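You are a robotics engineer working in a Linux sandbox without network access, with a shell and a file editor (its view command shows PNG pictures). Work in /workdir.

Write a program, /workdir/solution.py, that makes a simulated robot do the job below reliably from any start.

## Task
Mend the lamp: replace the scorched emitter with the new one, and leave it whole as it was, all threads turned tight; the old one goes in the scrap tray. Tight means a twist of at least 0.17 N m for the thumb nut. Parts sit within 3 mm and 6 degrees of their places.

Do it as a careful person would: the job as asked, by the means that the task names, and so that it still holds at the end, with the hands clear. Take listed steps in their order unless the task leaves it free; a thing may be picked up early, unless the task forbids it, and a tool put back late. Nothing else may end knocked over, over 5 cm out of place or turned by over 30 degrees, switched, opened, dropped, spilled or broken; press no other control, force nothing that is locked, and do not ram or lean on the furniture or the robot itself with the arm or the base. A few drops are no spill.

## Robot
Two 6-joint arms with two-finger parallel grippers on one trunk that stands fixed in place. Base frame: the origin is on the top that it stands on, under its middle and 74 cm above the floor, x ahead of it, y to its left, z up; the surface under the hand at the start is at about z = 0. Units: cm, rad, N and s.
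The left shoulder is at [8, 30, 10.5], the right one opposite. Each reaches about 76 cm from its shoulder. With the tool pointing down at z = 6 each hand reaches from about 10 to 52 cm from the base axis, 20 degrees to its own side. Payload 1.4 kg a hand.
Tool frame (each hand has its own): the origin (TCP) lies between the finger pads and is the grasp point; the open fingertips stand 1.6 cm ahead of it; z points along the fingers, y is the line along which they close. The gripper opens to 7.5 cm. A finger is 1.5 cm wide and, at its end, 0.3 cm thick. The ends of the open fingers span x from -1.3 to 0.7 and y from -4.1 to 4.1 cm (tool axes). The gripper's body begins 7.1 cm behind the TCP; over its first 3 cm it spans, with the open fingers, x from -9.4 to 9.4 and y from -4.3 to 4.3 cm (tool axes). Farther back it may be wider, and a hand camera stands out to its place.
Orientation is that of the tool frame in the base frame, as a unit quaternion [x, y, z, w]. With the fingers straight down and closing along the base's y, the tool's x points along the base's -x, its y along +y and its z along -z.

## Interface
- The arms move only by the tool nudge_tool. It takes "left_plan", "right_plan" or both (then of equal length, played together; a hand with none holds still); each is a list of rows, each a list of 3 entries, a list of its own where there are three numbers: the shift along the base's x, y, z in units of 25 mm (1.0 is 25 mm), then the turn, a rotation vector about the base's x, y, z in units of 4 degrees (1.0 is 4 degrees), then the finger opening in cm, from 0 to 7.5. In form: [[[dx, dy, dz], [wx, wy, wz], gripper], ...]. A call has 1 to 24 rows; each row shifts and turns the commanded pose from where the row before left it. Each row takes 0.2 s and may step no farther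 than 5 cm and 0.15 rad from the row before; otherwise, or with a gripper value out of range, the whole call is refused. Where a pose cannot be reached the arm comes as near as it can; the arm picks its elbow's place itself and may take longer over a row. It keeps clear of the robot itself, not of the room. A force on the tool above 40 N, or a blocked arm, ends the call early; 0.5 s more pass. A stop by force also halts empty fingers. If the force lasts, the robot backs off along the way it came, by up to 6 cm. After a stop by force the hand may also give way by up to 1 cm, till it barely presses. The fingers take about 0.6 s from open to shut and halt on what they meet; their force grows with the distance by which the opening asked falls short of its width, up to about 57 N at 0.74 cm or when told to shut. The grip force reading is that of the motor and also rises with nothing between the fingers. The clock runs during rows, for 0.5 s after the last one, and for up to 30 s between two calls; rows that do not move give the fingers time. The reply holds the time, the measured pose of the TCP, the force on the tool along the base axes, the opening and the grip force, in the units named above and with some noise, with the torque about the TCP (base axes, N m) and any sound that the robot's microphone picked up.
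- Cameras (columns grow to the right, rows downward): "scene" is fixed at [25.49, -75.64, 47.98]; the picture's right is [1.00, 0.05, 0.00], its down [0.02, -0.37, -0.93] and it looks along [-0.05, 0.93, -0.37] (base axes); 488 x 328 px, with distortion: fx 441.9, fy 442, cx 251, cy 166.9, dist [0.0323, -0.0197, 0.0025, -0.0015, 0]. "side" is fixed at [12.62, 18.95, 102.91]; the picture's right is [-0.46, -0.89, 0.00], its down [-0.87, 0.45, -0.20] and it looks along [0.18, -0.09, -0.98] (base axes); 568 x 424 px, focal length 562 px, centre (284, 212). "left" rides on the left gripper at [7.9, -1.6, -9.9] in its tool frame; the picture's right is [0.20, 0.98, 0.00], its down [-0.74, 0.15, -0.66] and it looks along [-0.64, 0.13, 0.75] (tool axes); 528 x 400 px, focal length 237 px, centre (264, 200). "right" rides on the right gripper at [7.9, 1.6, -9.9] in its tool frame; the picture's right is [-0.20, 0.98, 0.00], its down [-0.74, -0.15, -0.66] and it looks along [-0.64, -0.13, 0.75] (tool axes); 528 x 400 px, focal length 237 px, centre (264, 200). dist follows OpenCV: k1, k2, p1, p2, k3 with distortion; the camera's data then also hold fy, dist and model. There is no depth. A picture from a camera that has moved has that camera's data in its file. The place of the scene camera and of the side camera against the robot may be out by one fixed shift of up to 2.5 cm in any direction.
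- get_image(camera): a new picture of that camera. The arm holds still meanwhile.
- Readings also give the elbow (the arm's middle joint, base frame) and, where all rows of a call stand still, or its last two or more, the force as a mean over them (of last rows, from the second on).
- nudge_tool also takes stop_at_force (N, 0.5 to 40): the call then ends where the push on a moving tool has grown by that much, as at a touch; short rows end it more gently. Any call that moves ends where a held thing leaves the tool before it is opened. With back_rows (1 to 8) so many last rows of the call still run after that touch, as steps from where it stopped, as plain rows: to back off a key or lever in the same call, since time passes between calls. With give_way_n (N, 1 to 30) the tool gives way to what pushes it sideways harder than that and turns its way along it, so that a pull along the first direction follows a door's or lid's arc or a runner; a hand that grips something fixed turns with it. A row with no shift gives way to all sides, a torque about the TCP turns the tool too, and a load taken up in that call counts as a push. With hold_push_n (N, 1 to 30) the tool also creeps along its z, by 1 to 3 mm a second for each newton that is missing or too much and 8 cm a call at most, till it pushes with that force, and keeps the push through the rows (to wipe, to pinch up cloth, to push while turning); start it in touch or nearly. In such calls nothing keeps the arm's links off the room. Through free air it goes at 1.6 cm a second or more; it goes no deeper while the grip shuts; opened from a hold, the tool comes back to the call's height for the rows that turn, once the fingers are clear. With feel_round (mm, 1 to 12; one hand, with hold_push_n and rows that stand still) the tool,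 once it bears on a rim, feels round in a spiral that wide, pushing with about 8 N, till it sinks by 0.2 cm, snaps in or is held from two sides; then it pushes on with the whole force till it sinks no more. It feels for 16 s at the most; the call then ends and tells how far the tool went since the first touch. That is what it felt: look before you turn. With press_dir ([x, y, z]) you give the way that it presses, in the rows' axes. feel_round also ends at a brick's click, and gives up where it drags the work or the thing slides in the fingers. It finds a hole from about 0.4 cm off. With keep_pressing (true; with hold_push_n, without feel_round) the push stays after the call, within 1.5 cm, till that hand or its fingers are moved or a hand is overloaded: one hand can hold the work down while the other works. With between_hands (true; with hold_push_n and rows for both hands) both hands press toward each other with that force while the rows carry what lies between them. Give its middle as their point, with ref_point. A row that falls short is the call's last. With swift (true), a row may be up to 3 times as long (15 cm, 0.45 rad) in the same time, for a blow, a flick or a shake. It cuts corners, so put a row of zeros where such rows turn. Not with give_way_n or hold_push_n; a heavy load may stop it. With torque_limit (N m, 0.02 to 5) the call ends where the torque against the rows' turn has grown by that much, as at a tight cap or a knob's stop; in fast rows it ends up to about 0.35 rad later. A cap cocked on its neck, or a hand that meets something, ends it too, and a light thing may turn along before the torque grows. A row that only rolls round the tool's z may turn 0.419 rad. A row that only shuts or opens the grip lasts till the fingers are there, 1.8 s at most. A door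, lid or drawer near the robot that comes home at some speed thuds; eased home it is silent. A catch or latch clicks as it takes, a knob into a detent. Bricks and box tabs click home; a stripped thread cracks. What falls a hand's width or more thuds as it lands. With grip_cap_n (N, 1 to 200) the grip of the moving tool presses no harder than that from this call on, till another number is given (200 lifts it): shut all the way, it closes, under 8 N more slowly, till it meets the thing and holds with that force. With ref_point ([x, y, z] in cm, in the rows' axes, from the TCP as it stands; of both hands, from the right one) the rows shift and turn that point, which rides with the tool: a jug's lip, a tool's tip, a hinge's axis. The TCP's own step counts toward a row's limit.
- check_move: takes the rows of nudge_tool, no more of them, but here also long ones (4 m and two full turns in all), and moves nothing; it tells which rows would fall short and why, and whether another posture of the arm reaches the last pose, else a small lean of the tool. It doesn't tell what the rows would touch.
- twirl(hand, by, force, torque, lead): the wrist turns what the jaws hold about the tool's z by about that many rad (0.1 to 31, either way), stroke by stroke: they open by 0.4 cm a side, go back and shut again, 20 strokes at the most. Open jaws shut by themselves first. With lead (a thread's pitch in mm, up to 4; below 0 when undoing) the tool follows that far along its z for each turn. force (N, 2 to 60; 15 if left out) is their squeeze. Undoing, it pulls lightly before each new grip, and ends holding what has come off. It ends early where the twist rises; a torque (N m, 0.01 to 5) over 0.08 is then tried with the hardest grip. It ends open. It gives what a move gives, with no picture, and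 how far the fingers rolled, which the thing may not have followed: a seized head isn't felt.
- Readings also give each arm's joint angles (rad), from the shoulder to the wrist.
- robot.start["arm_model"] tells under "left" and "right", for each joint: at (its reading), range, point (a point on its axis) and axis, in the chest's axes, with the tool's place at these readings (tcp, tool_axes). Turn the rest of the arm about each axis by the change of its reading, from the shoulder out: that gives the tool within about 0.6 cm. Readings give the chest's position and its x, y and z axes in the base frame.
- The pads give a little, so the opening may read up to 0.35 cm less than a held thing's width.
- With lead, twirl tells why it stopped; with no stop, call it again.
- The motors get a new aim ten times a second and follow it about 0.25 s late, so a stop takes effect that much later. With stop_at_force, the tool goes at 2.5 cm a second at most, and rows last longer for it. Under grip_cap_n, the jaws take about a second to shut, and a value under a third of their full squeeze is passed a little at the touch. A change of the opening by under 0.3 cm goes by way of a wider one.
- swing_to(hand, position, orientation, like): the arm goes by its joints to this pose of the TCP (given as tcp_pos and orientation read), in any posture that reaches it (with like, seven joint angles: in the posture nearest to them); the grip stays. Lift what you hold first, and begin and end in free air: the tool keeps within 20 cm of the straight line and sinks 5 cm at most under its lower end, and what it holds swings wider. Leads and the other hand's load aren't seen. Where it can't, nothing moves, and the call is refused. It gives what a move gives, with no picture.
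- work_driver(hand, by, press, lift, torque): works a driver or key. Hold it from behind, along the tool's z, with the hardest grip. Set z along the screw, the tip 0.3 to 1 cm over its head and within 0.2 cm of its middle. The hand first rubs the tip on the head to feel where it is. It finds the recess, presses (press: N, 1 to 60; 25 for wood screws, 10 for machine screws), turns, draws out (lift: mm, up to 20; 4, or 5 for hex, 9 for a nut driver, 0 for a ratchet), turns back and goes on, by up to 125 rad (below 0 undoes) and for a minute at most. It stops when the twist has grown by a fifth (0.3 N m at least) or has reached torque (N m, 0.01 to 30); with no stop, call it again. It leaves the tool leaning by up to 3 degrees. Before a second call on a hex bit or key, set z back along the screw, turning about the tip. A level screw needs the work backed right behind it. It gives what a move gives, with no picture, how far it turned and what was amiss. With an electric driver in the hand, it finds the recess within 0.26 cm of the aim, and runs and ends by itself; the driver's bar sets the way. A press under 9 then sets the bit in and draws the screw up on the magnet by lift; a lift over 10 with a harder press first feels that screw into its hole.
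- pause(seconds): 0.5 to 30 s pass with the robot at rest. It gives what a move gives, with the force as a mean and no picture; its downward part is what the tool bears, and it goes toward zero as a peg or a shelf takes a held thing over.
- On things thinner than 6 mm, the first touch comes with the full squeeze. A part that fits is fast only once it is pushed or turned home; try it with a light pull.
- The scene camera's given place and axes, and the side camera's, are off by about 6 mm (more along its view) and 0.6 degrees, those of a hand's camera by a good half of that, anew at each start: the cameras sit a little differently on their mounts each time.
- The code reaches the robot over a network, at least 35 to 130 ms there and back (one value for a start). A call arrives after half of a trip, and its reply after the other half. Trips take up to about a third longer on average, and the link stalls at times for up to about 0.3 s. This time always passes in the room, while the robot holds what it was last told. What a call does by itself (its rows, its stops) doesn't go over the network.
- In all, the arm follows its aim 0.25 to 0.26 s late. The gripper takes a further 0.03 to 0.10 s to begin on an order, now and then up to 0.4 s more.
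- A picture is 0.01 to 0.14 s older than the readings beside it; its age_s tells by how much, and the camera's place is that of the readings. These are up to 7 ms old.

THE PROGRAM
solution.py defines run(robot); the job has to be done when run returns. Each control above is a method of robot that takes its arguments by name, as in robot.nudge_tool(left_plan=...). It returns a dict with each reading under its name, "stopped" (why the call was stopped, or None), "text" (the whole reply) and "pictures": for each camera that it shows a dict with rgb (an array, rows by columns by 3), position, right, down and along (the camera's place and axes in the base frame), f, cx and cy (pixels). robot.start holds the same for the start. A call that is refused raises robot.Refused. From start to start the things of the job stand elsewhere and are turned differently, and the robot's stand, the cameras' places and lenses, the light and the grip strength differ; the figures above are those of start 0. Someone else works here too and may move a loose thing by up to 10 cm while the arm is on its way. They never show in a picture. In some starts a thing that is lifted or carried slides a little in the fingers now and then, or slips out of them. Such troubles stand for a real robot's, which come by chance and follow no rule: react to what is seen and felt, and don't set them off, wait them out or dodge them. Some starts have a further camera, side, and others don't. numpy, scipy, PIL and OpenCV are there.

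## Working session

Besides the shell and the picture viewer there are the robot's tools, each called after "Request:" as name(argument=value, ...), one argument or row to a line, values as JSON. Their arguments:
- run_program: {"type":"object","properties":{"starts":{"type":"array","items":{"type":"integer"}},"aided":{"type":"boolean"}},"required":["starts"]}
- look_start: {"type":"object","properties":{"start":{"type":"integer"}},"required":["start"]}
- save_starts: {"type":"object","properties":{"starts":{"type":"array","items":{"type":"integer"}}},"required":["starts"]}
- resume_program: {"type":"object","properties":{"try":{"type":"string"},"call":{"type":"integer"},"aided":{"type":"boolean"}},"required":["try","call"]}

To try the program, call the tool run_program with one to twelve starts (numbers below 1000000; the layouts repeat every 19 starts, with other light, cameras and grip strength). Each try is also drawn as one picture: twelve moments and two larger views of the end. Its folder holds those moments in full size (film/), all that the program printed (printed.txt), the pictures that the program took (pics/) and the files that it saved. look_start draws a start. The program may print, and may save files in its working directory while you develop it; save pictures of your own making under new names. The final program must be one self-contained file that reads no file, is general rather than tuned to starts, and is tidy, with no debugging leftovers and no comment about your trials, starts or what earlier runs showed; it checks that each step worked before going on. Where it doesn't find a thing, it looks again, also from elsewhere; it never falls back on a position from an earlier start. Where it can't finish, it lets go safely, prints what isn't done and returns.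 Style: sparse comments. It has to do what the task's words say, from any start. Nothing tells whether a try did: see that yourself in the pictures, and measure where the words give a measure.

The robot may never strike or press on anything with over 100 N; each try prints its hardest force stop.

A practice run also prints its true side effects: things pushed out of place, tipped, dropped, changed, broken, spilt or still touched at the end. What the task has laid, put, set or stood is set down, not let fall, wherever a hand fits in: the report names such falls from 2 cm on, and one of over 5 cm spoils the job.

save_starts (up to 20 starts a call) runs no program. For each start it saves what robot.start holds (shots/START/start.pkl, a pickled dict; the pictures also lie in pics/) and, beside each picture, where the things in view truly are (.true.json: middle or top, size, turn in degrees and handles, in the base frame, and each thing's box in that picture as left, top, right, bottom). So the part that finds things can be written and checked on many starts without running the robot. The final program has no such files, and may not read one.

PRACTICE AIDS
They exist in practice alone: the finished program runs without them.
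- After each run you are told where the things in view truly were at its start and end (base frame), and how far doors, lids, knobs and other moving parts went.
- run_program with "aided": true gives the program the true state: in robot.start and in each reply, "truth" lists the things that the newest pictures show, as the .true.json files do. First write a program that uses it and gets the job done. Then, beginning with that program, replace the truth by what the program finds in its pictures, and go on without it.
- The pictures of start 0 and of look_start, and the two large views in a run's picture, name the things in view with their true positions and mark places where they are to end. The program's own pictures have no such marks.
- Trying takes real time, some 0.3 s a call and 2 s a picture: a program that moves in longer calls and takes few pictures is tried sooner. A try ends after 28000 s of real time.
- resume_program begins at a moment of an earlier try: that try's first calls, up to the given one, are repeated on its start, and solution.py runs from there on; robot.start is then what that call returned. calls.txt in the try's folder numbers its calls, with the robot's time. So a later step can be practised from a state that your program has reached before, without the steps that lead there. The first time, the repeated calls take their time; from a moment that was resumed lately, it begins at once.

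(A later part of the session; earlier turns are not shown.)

View /workdir/pics/o.png

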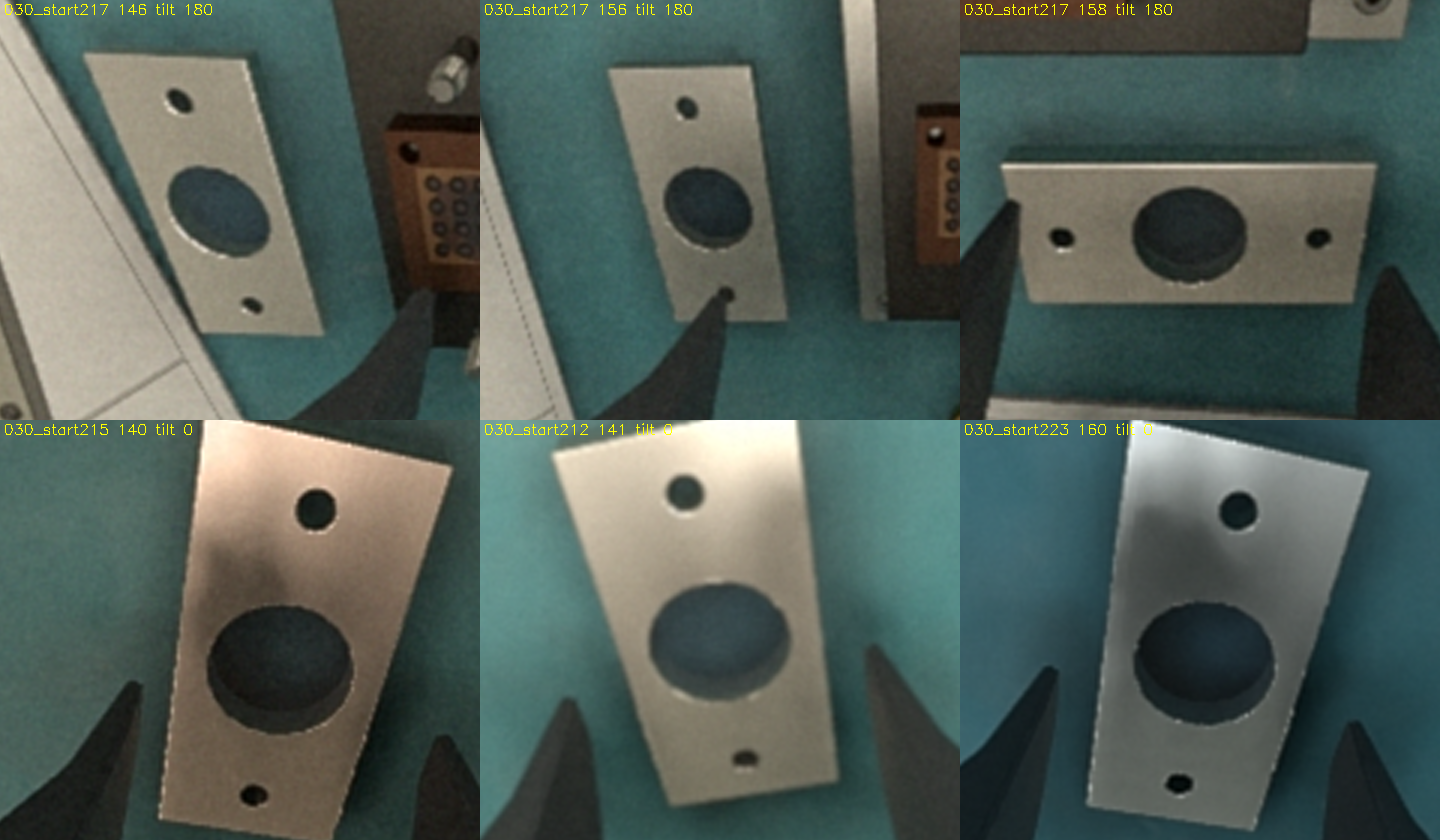

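```bash
cd /workdir && wc -l src/*.py logw.py body_drop.py && cat build.sh && cat src/e_bench.py
```

```text
  130 src/a_geom.py
  279 src/b_vision.py
  113 src/c_models.py
   81 src/c_view.py
  181 src/d_arm.py
  212 src/e_bench.py
  151 src/f_hand.py
  489 src/g_job.py
  237 src/h_nuts.py
   37 logw.py
   24 body_drop.py
 1934 total
#!/bin/bash
# build.sh body.py : sources + logger + test body
cd /workdir; cat src/*.py logw.py $1 > solution.py


# ---------------------------------------------------------------- what is known of the bench

MAP_CORNER, MAP_SHAPE = np.array([-15, -90]), (100, 180)
CELLS = grid(*(MAP_CORNER[i] + np.arange(MAP_SHAPE[i]) for i in (0, 1)))
TRUNK_RADIUS, FOOT_RADIUS, ARM_RADIUS = 6.0, 5.0, 13.0
LEVEL, LOOSE = np.array([1, 1, 0.3, 0, 0, 1]), np.ones(6)


class Thing:
    def __init__(self, name, model, ups=(Z,)):
        self.name, self.model, self.ups = name, model, ups
        self.pose = self.grip = None
        self.lost, self.mounted, self.settled = True, False, False
        self.mirages = []

    def middle(self):
        return apply(self.pose, self.model.middle)

    def span(self):
        heights = apply(self.pose, self.model.outline)[:, 2]
        return heights.min(), heights.max()


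def level_springs(T):
    to_base = np.kron(np.eye(2), T[:3, :3])
    return to_base.T @ springs((0.5, 0.5, 0.25), (0.005, 0.005, 0.2)) @ to_base


class Bench:
    """The things of the job, and a map of where the table is bare."""

    def __init__(self):
        self.lamp, self.tray, self.frame = Thing('lamp', BODY), Thing('scrap tray', TRAY), Thing('window frame', FRAME, (Z, X))
        self.old = Thing('scorched emitter', OLD_EMITTER, (Z, -Z, X, Y))
        self.new = Thing('new emitter', NEW_EMITTER, (Z, -Z, X, Y))
        self.nuts = [Thing('thumb nut', NUT, (Z, -Z, X)) for _ in range(2)]
        self.tray.settled = self.new.settled = True
        self.things = [self.lamp, self.tray, self.frame, self.old, self.new] + self.nuts
        self.seen, self.bare, self.fenced = np.zeros((3,) + MAP_SHAPE, bool)
        self.fence((0, 0), TRUNK_RADIUS)
        self.chart()

    def known(self, *but):
        return [thing for thing in self.things if not thing.lost and thing not in but]

    def others(self, view, *but):
        return [(thing.model, view.world @ thing.pose) for thing in self.known(*but)]

    def chart(self, view=None):
        """Whatever is neither bare table nor a known thing is taken to stand the taller the wider it is."""
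        if view:
            points = apply(view.world, CELLS)
            inside = (points[:, 2] > 1) & (abs(view.project(points) - view.centre) < view.size / 2 - 3).all(axis=1)
            table = cv2.erode(view.colours[TABLE].astype(np.uint8), np.ones((3, 3), np.uint8))
            self.seen |= inside.reshape(MAP_SHAPE)
            self.bare |= (inside & (table[view.pixels(points)] > 0) & (norm(points) < 65)).reshape(MAP_SHAPE)
        explained = self.bare.ravel().copy()
        for thing in self.known():
            explained |= self.distance(CELLS + thing.span()[0] * Z, [thing]) < 2.5
        self.depth = cv2.distanceTransform((~explained).reshape(MAP_SHAPE).astype(np.uint8), cv2.DIST_L2, 5).clip(0, 50)
        self.heights = np.where(self.depth > 0, 4 + 2 * (self.depth - 1) * self.seen, 0)
        self.heights[self.fenced] = 100

    def fence(self, place, radius):
        self.fenced |= (norm(CELLS[:, :2] - place) < radius).reshape(MAP_SHAPE)

    @staticmethod
    def cells(points):
        return tuple(np.clip(points[:, :2] - MAP_CORNER + 0.5, 0, np.array(MAP_SHAPE) - 1).astype(int).T)

    @staticmethod
    def distance(points, things):
        least = np.full(len(points), 99.0)
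        for thing in things:
            local = apply(inv(thing.pose), points)
            near = norm(local - thing.model.middle) < thing.model.radius + 10
            for solid in thing.model.solids:
                least[near] = np.minimum(least[near], solid.distance(local[near]))
        return least

    def clearance(self, points, *but):
        return np.minimum(points[:, 2] - self.heights[self.cells(points)], self.distance(points, self.known(*but)))

    def ground(self, points, *but):
        """The height of the level face under each point."""
        height = np.zeros(len(points))
        for thing in self.known(*but):
            for solid in thing.model.solids:
                top = apply(thing.pose, solid.points)[:, 2].max()
                over = solid.distance(apply(inv(thing.pose), points * (1, 1, 0) + (top - 0.2) * Z)) < 0
                height = np.where(over & (points[:, 2] > top), np.maximum(height, top), height)
        return height

    def resting(self, thing, T):
        """The pose near T in which the thing lies flat on what is under it, if there is one."""
        model = thing.model
        if model is NUT and abs(T[2, 2]) < 0.9:
            T = T @ flat(0, 0, 0, np.arctan2(T[2, 1], T[2, 0]))
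        up = max(np.vstack([T[:3, :3].T, -T[:3, :3].T]), key=lambda axis: axis[2])
        middle = apply(T, model.middle)
        T = pose(middle, rot(swing(up, Z)) @ T[:3, :3]) @ pose(-model.middle)
        drop = apply(T, model.outline)[:, 2].min() - self.ground(middle[None], thing)[0]
        propped = self.distance(apply(T, model.specks[:, :3]), self.known(thing)).min() < 0.6
        return raised(T, -drop) if angle_between(up, Z) < (0.02 + 0.2 / model.radius if propped else 0.35) and -1.5 < drop < 0.9 else None

    def judge(self, thing, view, fit, others):
        """The fit's score if edges and colours both bear it out."""
        likeness, shown = view.likeness(thing.model, fit.T, others)
        good = fit.support > 0.32 and likeness > 0.45 and fit.support + likeness > 1.12 and shown > 0.35
        LOG('judge', thing.name, good, round(fit.support, 2), round(likeness, 2), round(shown, 2), round(fit.score), (inv(view.world) @ fit.T)[:3, 3], round(tilt_of(inv(view.world) @ fit.T) / DEG))
        return fit.score + 60 * likeness if good else None

    def possible(self, thing, T):
        """Whether the thing neither floats nor sticks in another."""
        skin = apply(T, thing.model.specks[:, :3])
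        inside = (self.distance(skin, self.known(thing, self.tray)) < -0.15) | (skin[:, 2] < -1.3)
        return inside.mean() < 0.15 and min(skin[:, 2].min(), self.distance(skin, self.known(thing)).min()) < 1.3

    @staticmethod
    def amid_table(thing, view, T, others):
        """Whether bare table shows round the thing, as it doesn't round a printed one."""
        ring = [rot(k * np.pi / 12 * Z) @ X * (thing.model.radius + 1.2) for k in range(24)]
        points = apply(view.world, apply(T, thing.model.middle) * (1, 1, 0) + ring)
        points = points[view.open_to_view(points, others + [(thing.model, view.world @ T)])]
        return view.colours[TABLE][view.pixels(points)].sum() >= 0.5 * len(points) - 2

    def settle(self, thing, view, fit, others):
        """The fit and the pose that it stands for, laid flat where that is likely."""
        if thing.pose is not None:
            spin = yaw_of(inv(fit.T) @ view.world @ thing.pose)
            fit.T = fit.T @ flat(0, 0, 0, spin if thing.model is NUT else np.pi * round(spin / np.pi))
        T, middle = inv(view.world) @ fit.T, thing.model.middle
        rest = self.resting(thing, T)
        if rest is not None:
            start = pose(apply(T, middle) - apply(rest, middle)) @ rest
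            fit = view.refine(thing.model, view.world @ start, view.world @ rest, level_springs(rest), others)
            T = inv(view.world) @ fit.T
            rest = self.resting(thing, T)
        return fit, T if rest is None else rest

    def adopt(self, thing, view, fits):
        """Takes the best of these fits for the thing's pose and returns it."""
        others, best = self.others(view, thing), (-np.inf, None, None)
        for fit, T in [self.settle(thing, view, fit, others) for fit in fits if fit.support > 0.25]:
            score = self.judge(thing, view, fit, others)
            score = score and score + 8 * (tilt_of(T) < 0.01)
            doubted = fit.support < 0.6 and any(norm(apply(T, thing.model.middle) - place) < 1.5 for place in thing.mirages)
            if score and score > best[0] and not doubted and self.possible(thing, T) and self.amid_table(thing, view, T, others):
                best = score, fit, T
        if best[1]:
            thing.pose, thing.lost = best[2], False
        return best[1]

    def track(self, thing, view, twins=False):
        """Finds the thing near its last pose; with twins also in the poses that have much the same outline."""
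        model, others = thing.model, self.others(view, thing)
        priors = [level_springs(thing.pose)] + [springs(0.3, 0.12 / model.radius)] * (twins and not thing.settled)
        fits = [max((view.locate(model, view.world @ thing.pose, prior, others, 20) for prior in priors), key=lambda fit: fit.score)]
        if twins and model not in (FRAME, TRAY):
            waist = model.solids[-1].points.mean(axis=0)
            for turn in ([np.pi * X] if model is NUT else [np.pi / 2 * Z, np.pi * X, np.pi * unit(X + Y)]):
                T = fits[0].T @ pose(waist, rot(turn)) @ pose(-waist)
                if turn[2] or not thing.settled:
                    fits.append(view.refine(model, T, T, springs(0.3, 0.03), others))
        return self.adopt(thing, view, fits)

    def sift(self, thing, view):
        """Wipes the colours of the other known things, and of all that is too wide to be a part, such as the leaflet."""
        points = apply(view.world, CELLS)
        wide = view.open_to_view(points, self.others(view, thing)) & (view.colours[GREY] | view.colours[WARM])[view.pixels(points)]
        wide = wide.reshape(MAP_SHAPE).astype(np.uint8)
        for operation, size in ((cv2.MORPH_CLOSE, 3), (cv2.MORPH_OPEN, 9), (cv2.MORPH_DILATE, 5)):
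            wide = cv2.morphologyEx(wide, operation, disc(size))
        camera = inv(view.world)
        rays = view.rays(np.indices(view.size).T).reshape(-1, 3) @ camera[:3, :3].T
        wide = wide[self.cells(camera[:3, 3] - rays * camera[2, 3] / np.minimum(rays[:, 2:], -0.01))]
        view.colours[OPAQUE:] &= wide.reshape(view.blind.shape) == 0
        for other in self.known(thing):
            colour, outline = (WARM, LABEL) if other is self.lamp else (other.model.colour, other.model.outline)
            view.colours[colour] &= view.shadow([apply(view.world @ other.pose, outline)], 9) == 0

    def spot(self, thing, view, askew=False):
        """Searches the whole picture for the thing lying flat, or askew near other things."""
        self.sift(thing, view)
        model, others = thing.model, self.others(view, thing)
        spacing = 0.3 + 0.1 * model.radius
        ground = grid(np.arange(0, 56, spacing), np.arange(-66, 66, spacing))
        ground = ground[((self.depth < model.radius + 1.5) & ~self.fenced)[self.cells(ground)]]
        if askew:
            ground = ground[self.distance(ground, self.known(thing)) < model.radius]
        ground[:, 2] = self.ground(ground + 20 * Z, thing)
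        apart = cv2.distanceTransform((~view.colours[model.colour]).astype(np.uint8), cv2.DIST_L2, 3)

        def plausible(middles):
            points = apply(view.world, middles)
            near = apart[view.pixels(points)] * points[:, 2] < 0.6 * model.radius * view.f
            near[near] = view.open_to_view(points[near], others)
            return near
        if askew:
            middles = ground[RANDOM.integers(len(ground), size=300000)] + RANDOM.uniform(0.3, 1 + model.radius, (300000, 1)) * Z
            middles = middles[plausible(middles)]
            middles = np.repeat(middles, 1 + min(20, 100000 // (1 + len(middles))), axis=0)
            guesses = poses(middles, Rotation.random(len(middles) + 1, RANDOM).as_matrix()[1:])
        else:
            guesses = lying(model, ground[plausible(ground + 2 * model.middle)], [Z] if thing.grip is None else thing.ups)
        if not len(guesses):
            return None
        places = view.climb(model, guesses, LOOSE if askew else LEVEL, 400 if askew else 200)
        return self.adopt(thing, view, [view.refine(model, T, T, springs(0.3, 0.1) if askew else
                                                    level_springs(inv(view.world) @ T), others) for T in places])
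```

```bash
cd /workdir && cat src/g_job.py
```

```text
# ---------------------------------------------------------------- looking about

def find_lamp(view, foot):
    ground = grid(np.arange(5.0, 60), np.arange(-60.0, 60))
    ground = ground[(norm(ground[:, :2] - foot) < 46) & view.open_to_view(apply(view.world, ground + SINK_TOP * Z))]
    places = view.climb(LAMP, lying(LAMP, ground, [Z]), np.array([1, 1, 1, 0.3, 0.3, 1]))
    fit = max((view.refine(LAMP, T, T, springs(1, 0.1)) for T in places), key=lambda one: one.score)
    T = inv(view.world) @ fit.T
    brass = min(view.likeness(NUT, fit.T @ flat(0, y, NUT_FOOT))[0] for y in (-STUD_Y, STUD_Y))
    LOG('find_lamp', round(fit.support, 2), round(fit.count), round(brass, 2), round(view.likeness(LAMP, fit.T)[0], 2), T[:3, 3], round(tilt_of(T) / DEG, 1))
    upright = tilt_of(T) < 10 * DEG and abs(T[2, 3]) < 4
    return fit if upright and fit.support > 0.45 and fit.count > 150 and brass > 0.35 and view.likeness(LAMP, fit.T)[0] > 0.7 else None


def choose_hand(hands):
    """The hand nearest to the lamp, with a view from it and the lamp's fit in that. The other hand is parked."""
    for hand in hands:
        hand.move(raised(hand.tool(), 2), hand.post(0, 26, 15), hand.post(-0.45, 22, 15))
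    for inward, hand in itertools.product((0.55, 0.85, 0.2, -0.2), hands):
        hand.move(hand.post(inward, 24, 19, 0.35))
        view = hand.look()
        fit = find_lamp(view, hand.foot)
        if fit and (inv(view.world) @ fit.T)[1, 3] * hand.side > -2:
            idle = hands[hand is hands[0]]
            for place in np.linspace(idle.foot, idle.tool()[:2, 3], 5):
                hand.bench.fence(place, ARM_RADIUS)
            hand.bench.fence(hand.foot, FOOT_RADIUS)
            return hand, view, fit
        hand.park()
    raise Trouble('the lamp was not found')


class Worker:
    """Finds, picks up, sets down and fits loose parts."""

    def __init__(self, hand):
        self.hand, self.bench = hand, hand.bench

    def survey(self, view, fit):
        hand, bench = self.hand, self.bench
        shots, sightings = [view.shot], [(hand.q, fit)]

        def views():
            return (View(data, hand.mount, gap, q, hand.forward(q + hand.usual_bias)) for data, gap, q in shots)
        lamp = hand.calibrate(sightings, inv(view.world) @ fit.T)
        stations = ((0, 12, 15, 0), (-0.7, 10, 14, 0.3), (-1.6, 4, 14, 0), (0, 2, 13, 0), (1.6, 4, 14, 0), (0.7, 9, 13, 0))
        for i, station in enumerate(stations):
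            hand.move(hand.facing(lamp[:3, 3], *station), opening=3.0 if i < 2 else 7.5)
            view = hand.look(study=i < 2)
            shots.append(view.shot)
            fit = view.locate(LAMP, view.world @ lamp, springs(1, 0.05), reach=25)
            if fit.support > 0.45:
                sightings.append((hand.q, fit))
                lamp = hand.calibrate(sightings, lamp)
        if len(sightings) < 4:
            raise Trouble('the lamp could not be measured')
        lamp = max((lamp, lamp @ flat(0, 0, 0, np.pi)), key=lambda T: sum(
            view.refine(LAMP, view.world @ T, view.world @ T, springs(0.3, 0.02)).score for view in views()))
        places = [flat(0, 0), flat(0, 0, SINK_TOP), flat(0, 0, FRAME_FOOT), flat(0, STUD_Y, NUT_FOOT), flat(0, -STUD_Y, NUT_FOOT)]
        for thing, place in zip([bench.lamp, bench.old, bench.frame] + bench.nuts, places):
            thing.pose, thing.lost, thing.mounted = lamp @ place, False, thing in (bench.old, bench.frame)
        for post in ((1.0, 22, 16), (0.6, 14, 14), (-0.1, 14, 14), (0.0, 24, 16)):
            hand.move(hand.post(*post))
            shots.append(hand.look().shot)
        for view in views():
            bench.chart(view)
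        for thing in (bench.tray, bench.new):
            spotted = [(bench.spot(thing, view), thing.pose) for view in views()]
            spotted = [(fit.score, T) for fit, T in spotted if fit and T[2, 3] < 0.5]
            if spotted:
                thing.pose = max(spotted, key=lambda pair: pair[0])[1]
            else:
                self.find(thing)
            bench.chart()

    def viewpoints(self, thing):
        hand = self.hand
        places = ([] if thing.pose is None else [thing.middle()]) + [self.bench.lamp.middle()]
        for place, (turn, back) in itertools.product(places, ((0, 5), (1.6, 2), (-1.6, 2))):
            yield hand.facing(place, turn, back, 14)
        for (radius, lean), inward in itertools.product(((22, 0), (34, 0.2), (13, 0)), (1.0, 0.5, 0.0, -0.5)):
            yield hand.post(inward, radius, 15, lean)

    def find(self, thing, view=None):
        hand, bench = self.hand, self.bench
        thing.lost, thing.mounted = True, False
        for view in filter(None, itertools.chain([view or hand.look()], map(hand.look_from, list(self.viewpoints(thing))))):
            bench.chart(view)
            if (bench.spot(thing, view) or (not thing.settled and bench.spot(thing, view, askew=True))) and self.confirm(thing):
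                LOG('FOUND', thing.name, thing.pose[:3, 3], round(yaw_of(thing.pose) / DEG), round(tilt_of(thing.pose) / DEG))
                return
        thing.mirages, thing.settled = [], thing is bench.tray
        raise Trouble(f'the {thing.name} was not found')

    def confirm(self, thing):
        """Looks whether a thing just spotted shows in the same place from another side."""
        hand, place = self.hand, thing.middle()
        seen_from = wrap(np.arctan2(*(place - apply(hand.tool(), inv(hand.mount)[:3, 3]))[1::-1]) - hand.bearing(place))
        turns = [turn for turn in (0, -0.9, 0.9, -1.7, 1.7) if abs(turn - seen_from) > 0.6]
        for view in filter(None, (hand.look_from(hand.facing(place, turn, 2, place[2] + 5)) for turn in turns[:3])):
            before = thing.pose
            self.bench.chart(view)
            self.bench.sift(thing, view)
            fit = self.bench.track(thing, view, twins=True)
            if fit and fit.support > 0.48 and norm(thing.middle() - place) < 1.5:
                return True
            thing.pose = before
        thing.lost = True
        thing.mirages.append(place)
        return False

    def sight(self, thing, twins=False):
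        """Looks at a thing from close by. If it is not in its place, finds it and returns False."""
        view = self.hand.look()
        self.bench.chart(view)
        fit = self.bench.track(thing, view, twins)
        if fit:
            self.hand.anchor(thing.pose @ inv(fit.T) @ self.hand.mount)
        else:
            thing.mirages.append(thing.middle())
            self.find(thing, view)
        return fit is not None

    # ------------------------------------------------------------ picking up

    def grips(self, part):
        """(cost, tool pose, width) for the ways to grip the part as it lies."""
        T, body = part.pose, part.model.solids[-1].points
        waist, size, R = body.mean(axis=0), np.ptp(body, axis=0), part.pose[:3, :3]
        if part.model is NUT:
            closings = [(R @ rot(k * np.pi / 8 * Z) @ X, 2.4, 0) for k in range(16)]
        else:
            closings = [(s * R[:, i], size[i], cost) for i, cost in enumerate((0, 0.6, 0.3)) for s in (-1, 1)]
        shifts = (0, -2.5, 2.5) if part.model is FRAME else (0,) if part.model is NUT else (0, -1, 1)
        for y, width, cost in closings:
            if abs(y[2]) > 0.75 or width > 6:
                continue
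            down = unit(y * y[2] - Z)
            square = np.arctan2(np.cross(down, -R[:, 2]) @ y, -down @ R[:, 2])
            along = unit(np.cross(y, R[:, 2])) if abs(y @ R[:, 2]) < 0.5 else R[:, 1]
            for roll in np.r_[np.clip(square, -0.95, 0.95), np.arange(-0.9, 0.91, 0.06)]:
                z = rot(roll * y) @ down
                tool = pose(apply(T, waist), np.c_[np.cross(y, z), y, z]) @ pose((-0.1, 0, -1.1))
                sunk = tool[2, 3] + min(tool[2, :3] @ (x, 0, TIP) for x in FINGER_CUTS[0][1:3]) - apply(T, waist)[2] + waist[2]
                turn = abs(wrap(heading_of(tool) - self.hand.bearing(T[:3, 3])))
                habit = part.grip is not None and part.model is not NUT and y @ R @ part.grip[:3, 1] > 0.9
                for shift, rise in itertools.product(shifts, (0.22, 0.45, 0.8)):
                    yield (cost + angle_between(z, -R[:, 2]) + 0.4 * rise + 0.1 * abs(shift) + 0.02 * turn ** 2 - 0.1 * habit,
                           pose(shift * along + (rise - sunk) * Z) @ tool, width)

    def above(self, part, T, height=1.0):
        """T drawn back between the fingers' faces till their tips are that high over the part."""
        y = T[:3, 1]
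        way = unit(Z - y * y[2])
        return pose(way * (part.span()[1] + height - apply(T, TIP * Z)[2]) / way[2]) @ T

    def choose_grip(self, part):
        hand = self.hand
        for cost, T, width in sorted(self.grips(part), key=lambda grip: grip[0]):
            for opening in (width + 1.4, width + 0.7):
                if hand.slack(T, opening, part) < 0:
                    continue
                hover = self.above(part, T)
                way_in = [pose(p, T[:3, :3]) for p in np.linspace(T[:3, 3], hover[:3, 3], 4)[1:]] + [raised(hover, h) for h in (1.5, 3)]
                if all(hand.slack(S, opening, part) > 0 for S in way_in) and hand.reaches(T, way_in[-1]):
                    LOG('grip', part.name, round(cost, 2), round(opening - width, 1), T[:3, 3], round(heading_of(T), 2), round(np.pi - tilt_of(T), 2))
                    return inv(part.pose) @ T, width, opening
        part.lost = True
        raise Trouble(f'the {part.name} cannot be gripped where it lies')

    def pick(self, part):
        hand, planned = self.hand, None
        if part.lost:
            self.find(part)
        for attempt in range(16):
            fresh = planned is None or norm(twist_of(inv(planned) @ part.pose) * (1, 1, 1, 6, 6, 6)) > 0.8 + 0.08 * attempt
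            if fresh:
                planned, (grip, width, opening) = part.pose, self.choose_grip(part)
            hover = self.above(part, part.pose @ grip)
            miss = twist_of(pose(-TIP * Z) @ inv(hand.tool()) @ hover @ pose(TIP * Z))
            if norm(miss[:3]) > 1.2 or norm(miss[3:]) > 0.15 or hand.opening != opening:
                hand.travel(hover, opening)
            elif norm(miss[:2]) > 0.15 + 0.02 * attempt or norm(miss[3:]) > 0.035 + 0.004 * attempt or attempt == 0:
                hand.correct(hover, TIP * Z, 0.3, 1.3 * DEG)
            else:
                hand.move(part.pose @ grip, pace=0.6)
                if self.close_on(part, grip, width):
                    return
                continue
            self.sight(part, twins=fresh and attempt < 4)
        part.lost = True
        part.mirages.append(part.middle())
        raise Trouble(f'the {part.name} could not be gripped')

    def straddle(self, part, grip):
        """Whether the part shows between the open fingers, which are then put right."""
        hand, expected = self.hand, part.middle()
        for _ in range(3):
            view = hand.look()
            # Metal loses its colour in the hand's shadow.
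            view.colours[WARM] = view.colours[OPAQUE]
            fit = self.bench.track(part, view)
            if not fit or norm(part.middle() - expected) > 0.6:
                return False
            hand.anchor(part.pose @ inv(fit.T) @ hand.mount)
            LOG('at', twist_of(inv(part.pose @ grip) @ hand.tool()) / (1, 1, 1, DEG, DEG, DEG))
            size = (abs(apply(inv(hand.tool()) @ part.pose @ grip, TIP * Z) - TIP * Z) / (0.2, 0.35, 0.13)).max()
            if size > 1:
                hand.correct(part.pose @ grip, TIP * Z, 0.1)
            if size < 2:
                break
        return True

    def close_on(self, part, grip, width):
        hand = self.hand
        back = self.above(part, hand.tool(), 2)
        if self.straddle(part, grip):
            part.settled = False
            hand.fingers(max(width - 0.9, 0))
            LOG('closed', hand.gap, width)
            if part.model in (OLD_EMITTER, NEW_EMITTER) and min(width, hand.gap) > 3 and (hand.gap > 3.75) != (width > 3.75):
                # The fingers tell an emitter's length from its width better than the picture does.
                part.pose, width = part.pose @ flat(0, 0, 0, np.pi / 2), 7.6 - width
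            if abs(hand.gap - width + 0.1) < 0.3:
                hand.hold(part, inv(part.pose) @ hand.tool())
                return True
            hand.fingers(width + 1.2)
        hand.move(back, pace=1)
        self.sight(part, twins=True)
        return False

    def lift(self, height):
        hand, part = self.hand, self.hand.held
        q, before = hand.q, hand.tool()
        for more in (0, 0.6):
            hand.move(raised(before, height + more), pace=0.5)
            if not part or hand.tool()[2, 3] > before[2, 3] + height - 0.9:
                return
        hand.send([q])
        hand.held = None
        raise Trouble(f'the {part.name} is stuck')

    def back_off(self):
        """After a mishap: frees the fingers of anything that they are not meant to hold, and rises."""
        hand = self.hand
        if not hand.held and hand.gap > hand.opening + 0.2:
            hand.fingers(min(hand.gap + 1.2, 7.5))
        self.lift(np.clip(13 - hand.tool()[2, 3], 0, 3))

    def let_go(self):
        hand, part = self.hand, self.hand.held
        hand.send([hand.q])
        hand.held = None
        opening = next((hand.gap + more for more in (1.3, 0.9) if hand.slack(raised(hand.tool(), 0.5), hand.gap + more, part) > 0), hand.gap + 0.6)
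        hand.move(self.above(part, hand.tool(), 1.8), opening=opening, pace=0.8)

    def held_squarely(self):
        part = self.hand.held
        tips = apply(part.grip, TIP * Z)
        if part.model is NUT:
            return tilt_of(part.grip) > np.pi - 0.12 and norm(tips[:2]) < 0.6 and -0.2 < tips[2] < 1.1
        return tilt_of(part.grip) > np.pi - 0.25 and abs(part.grip[0, 1]) > 0.9 and tips[2] > -0.1

    # ------------------------------------------------------------ setting down

    def attitudes(self, any_side):
        """(cost, the tool's turn at heading zero) with which the held part comes to rest, the more upright the cheaper."""
        grip = self.hand.held.grip
        for up, (lean, leeway) in itertools.product((Z, X, -X, Y, -Y, -Z), ((0, 0), (0, 0.09), (0, 0.18), (0, 0.3), (0, 0.45), (0.25, 0.3), (0.45, 0.5))):
            R = downward((0, 0, 0), 0, lean)[:3, :3]
            turn = swing(R @ grip[:3, :3].T @ up, Z)
            if up[2] or leeway < 0.2:
                yield (0 if any_side else 20) * (1 - up[2]) + 6 * leeway + norm(turn), rot(unit(turn) * max(norm(turn) - leeway, 0)) @ R

    def over(self, spot, R):
        """The tool's pose with that turn at which the held part touches down, its middle over the spot."""
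        part = self.hand.held
        T = pose(R=R) @ inv(part.grip)
        return pose(spot - np.r_[apply(T, part.model.middle)[:2], apply(T, part.model.outline)[:, 2].min()], R)

    def choose_landing(self, spots, costs, any_side):
        hand, bench, part = self.hand, self.bench, self.hand.held
        fingers, options = gripper_points(hand.gap + 1.4), []
        points = np.vstack([fingers, apply(inv(part.grip), part.model.outline)])
        for cost, R in self.attitudes(any_side):
            if (apply(self.over(np.zeros(3), R), fingers)[:, 2] + 0.1 > np.minimum(0.1 * (TIP - fingers[:, 2]), 0.6)).all():
                for i, turn in itertools.product(np.argsort(costs)[:80], np.linspace(-1.8, 1.8, 9)):
                    heading = hand.bearing(spots[i]) + turn
                    options.append((cost + costs[i] + 0.1 * turn ** 2 + 0.3 * abs(wrap(heading - heading_of(hand.tool()))), i, heading, R))
        for _, i, heading, R in sorted(options, key=lambda option: option[0]):
            T = self.over(spots[i], rot(heading * Z) @ R)
            if bench.clearance(apply(raised(T, 1.0), points), part).min() > 0.85 and hand.reaches(raised(T, -1), raised(T, 5)):
                if hand.slack(raised(T, 0.3), hand.gap + 1.4, part) > 0:
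                    return spots[i], T[:3, :3]
        raise Trouble(f'there is no room for the {part.name}')

    def touch_down(self, T):
        hand = self.hand
        for depth in (0.5, 1.0, 1.6):
            hand.move(raised(T, -depth), pace=0.5)
            LOG('down', round(hand.tool()[2, 3] - T[2, 3], 2), depth)
            if hand.tool()[2, 3] > T[2, 3] - depth + 0.25:
                break
        self.let_go()

    def set_aside(self):
        """Sets the held part down on a roomy spot of the table."""
        hand, bench, part = self.hand, self.bench, self.hand.held
        for _ in range(4):
            free = cv2.distanceTransform((bench.bare & (bench.heights == 0)).astype(np.uint8), cv2.DIST_L2, 5).ravel()
            room = np.minimum(free, bench.distance(CELLS + 0.5 * Z, bench.known(part))) - part.model.radius
            radius = norm(CELLS[:, :2] - hand.foot)
            costs = 0.1 * norm(CELLS[:, :2] - part.middle()[:2]) + (abs(radius - 28) / 8) ** 2 + 0.8 * np.maximum(5 - room, 0)
            good = (room > 1.5) & (radius < 45)
            spot, R = self.choose_landing(CELLS[good], costs[good], False)
            LOG('aside', part.name, spot)
            hand.travel(raised(self.over(spot, R), 3))
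            view = hand.look()
            around = CELLS[norm(CELLS - spot) < part.model.radius + 1]
            points = apply(view.world, around)
            taken = view.open_to_view(points, bench.others(view)) & ~view.colours[TABLE][view.pixels(points)]
            LOG('taken', taken.sum(), len(taken))
            if taken.sum() < 3 + 0.1 * len(around):
                self.touch_down(self.over(spot, R))
                part.settled = tilt_of(part.pose) < 0.2
                part.settled = self.sight(part, twins=True)
                return
            bench.bare[bench.cells(around[taken])] = False
            bench.chart()
        raise Trouble(f'there is no room for the {part.name}')

    def in_tray(self, part):
        """Looks into the tray, where the part shows as a patch that is not red."""
        hand, bench, tray = self.hand, self.bench, self.bench.tray
        floor = grid(np.arange(-4, 4.1, 0.25), np.arange(-5.5, 5.6, 0.25)) + 0.5 * Z
        for back, lean in ((3, 0), (6, 0.2), (10, 0.4), (14, 0.5)):
            view = hand.look_from(hand.facing(tray.middle(), 0, back, 12, lean))
            fit = view and bench.track(tray, view)
            if fit:
                view.world, points = fit.T @ inv(tray.pose), apply(fit.T, floor)
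                patch = view.open_to_view(points, bench.others(view, part)) & ~view.colours[RED][view.pixels(points)]
                LOG('patch', patch.sum())
                if part.lost and patch.sum() > 50:
                    part.pose = tray.pose @ pose(floor[patch].mean(axis=0))
                part.lost = patch.sum() <= 50
                return not part.lost
            if view:
                self.find(tray, view)
        raise Trouble('the scrap tray cannot be looked into')

    def discard(self, part):
        hand, tray = self.hand, self.bench.tray
        if not hand.held:
            if not part.mounted and self.in_tray(part):
                return
            self.pick(part)
            self.lift(1.5)
        inside, landing = grid(np.linspace(-1.6, 1.6, 5), np.linspace(-3, 3, 7)) + 0.4 * Z, None
        for _ in range(8):
            if tray.lost:
                self.find(tray)
            if landing is None:
                spot, R = self.choose_landing(apply(tray.pose, inside), 0.3 * norm(inside), True)
                landing = apply(inv(tray.pose), spot)
            T, before = self.over(apply(tray.pose, landing), R), tray.pose
            hand.travel(raised(T, 4.2))
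            if not self.sight(tray) or norm(twist_of(inv(before) @ tray.pose) * (1, 1, 1, 6, 6, 6)) > 1:
                landing = None
                continue
            T = self.over(apply(tray.pose, landing), R)
            hand.move(raised(T, 3), raised(T, 1.5), pace=0.8)
            self.touch_down(T)
            if self.in_tray(part):
                return
            break
        raise Trouble(f'the {part.name} is not in the scrap tray')

    # ------------------------------------------------------------ fitting parts

    def take_squarely(self, part):
        """Picks the part up, by way of the table as often as it takes to turn it upright."""
        for _ in range(5):
            if not self.hand.held:
                self.pick(part)
                self.lift(1.5)
            self.hand.look()
            LOG('held', apply(part.grip, TIP * Z), round(180 - tilt_of(part.grip) / DEG, 1))
            if self.held_squarely():
                return
            self.set_aside()
        raise Trouble(f'the {part.name} could not be gripped squarely')

    def miss(self, part, seat):
        """The held part's shift and turn from its seat, as a new picture shows them."""
        self.hand.look_at_lamp()
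        if part.model is NUT:
            spin = flat(0, 0, 0, yaw_of(inv(seat) @ part.pose))
            part.grip, part.pose = spin @ part.grip, part.pose @ inv(spin)
        miss = twist_of(inv(seat) @ part.pose)
        LOG('miss', miss / (1, 1, 1, DEG, DEG, DEG))
        if not self.held_squarely() and miss[2] > 0.3:
            raise Trouble(f'the {part.name} slid in the fingers')
        return miss

    def caught(self, nut, seat):
        """Whether the stud's tip has caught the held nut. If so, the tip tells its distance better than the picture does."""
        hand = self.hand
        miss, ray = (seat - nut.pose)[:3, 3], unit((nut.pose - hand.tool() @ inv(hand.mount))[:3, 3])
        LOG('caught', miss - (miss @ ray) * ray, round(miss @ ray, 2), round(tilt_of(nut.pose) / DEG, 1))
        if norm(np.cross(miss, ray)) > 0.13 or norm(miss) > 0.35:
            return False
        nut.grip = inv(pose((miss @ ray) * ray) @ nut.pose) @ hand.tool()
        hand.anchor(pose(miss) @ nut.pose @ nut.grip)
        return True

    def thread(self, part, seat, tips):
        """Brings the held part's holes onto the pins or studs, which stand that high over the seat. Returns the seat as turned."""
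        hand = self.hand
        turns = np.arange(0, 2 * np.pi, np.pi / 12 if part.model is NUT else np.pi)
        wanted = STROKE if part.model is NUT else 0

        def cost(T):
            tool = T @ inv(part.grip)
            turn = abs(wrap(heading_of(tool) - hand.bearing(T[:3, 3]) - wanted))
            return turn + 10 * (not hand.reaches(tool, raised(tool, 3))) - (part.model is FRAME and np.allclose(T, seat))
        seat = min((seat @ flat(0, 0, 0, turn) for turn in turns), key=cost)
        hand.travel(raised(seat, STUD_TOP + 1.2 - seat[2, 3]) @ part.grip)
        slack, pressed = 0.045, False
        for _ in range(50):
            miss = self.miss(part, seat)
            off, over = norm(miss[:2]) + 0.7 * part.model.radius * abs(miss[5]), miss[2] - tips
            if part.model is NUT and pressed and self.caught(part, seat):
                return seat
            pressed = False
            if part.model is not NUT and over < -0.12 and off < 0.25:
                hand.move(raised(hand.tool(), -miss[2] - 0.3), pace=0.4)
                if self.miss(part, seat)[2] < 0.3:
                    return seat
                self.lift(tips + 0.5)
            elif over < 0.45 and off < slack + 0.03 * (over < 0.1) and norm(miss[3:5]) < 2.5 * DEG:
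                # The shoulder alone lowers the hand with the least swerve.
                hand.hop(-(max(over, 0.15) + 0.3) / hand.jacobian(hand.q)[1][2, 1] * np.eye(6)[1])
                slack, pressed = 0.045, True
            elif over < 0.06:
                self.lift(0.35 - over)
            else:
                height = 0.3 if off < 0.3 or over < 0.5 else 0.6
                goal = raised(seat, tips + height) @ part.grip
                if over > height + 0.35:
                    hand.move(goal, pace=max(0.2, over / 5))
                else:
                    hand.correct(goal, inv(part.grip)[:3, 3], 0.12, 1.5 * DEG)
                slack = min(slack + 0.003, 0.09)
        raise Trouble(f'the {part.name} does not go onto its seat')

    def seated(self, part, height):
        """Looks whether the part sits in the middle of the lamp at that height."""
        part.mounted = False
        view = self.hand.look_at_lamp()
        others = self.bench.others(view, part)
        seat = min((self.bench.lamp.pose @ flat(0, 0, height, turn) for turn in (0, np.pi)),
                   key=lambda T: abs(yaw_of(inv(T) @ part.pose)))
        fit = view.locate(part.model, view.world @ seat, springs(0.3, 0.05), others)
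        miss = twist_of(inv(view.world @ seat) @ fit.T)
        LOG('seated', part.name, miss / (1, 1, 1, DEG, DEG, DEG))
        part.lost = self.bench.judge(part, view, fit, others) is None or norm(miss[:3]) > 0.3 or norm(miss[3:]) > 5 * DEG
        part.mounted = not part.lost
        part.pose = seat @ flat(miss[0], miss[1], 0, miss[5]) if part.mounted else seat
        return part.mounted

    def fit(self, part, height, tips):
        self.take_squarely(part)
        self.thread(part, self.bench.lamp.pose @ flat(0, 0, height), tips - height)
        self.let_go()
        if not self.seated(part, height):
            raise Trouble(f'the {part.name} is not on its seat')

    def clear_away(self, part):
        """Gets the part off the lamp and onto the table."""
        if not self.hand.held:
            if part.lost:
                self.find(part)
            if part.span()[1] < 4.5:
                return
            self.pick(part)
            self.lift(2.5)
        self.set_aside()
```

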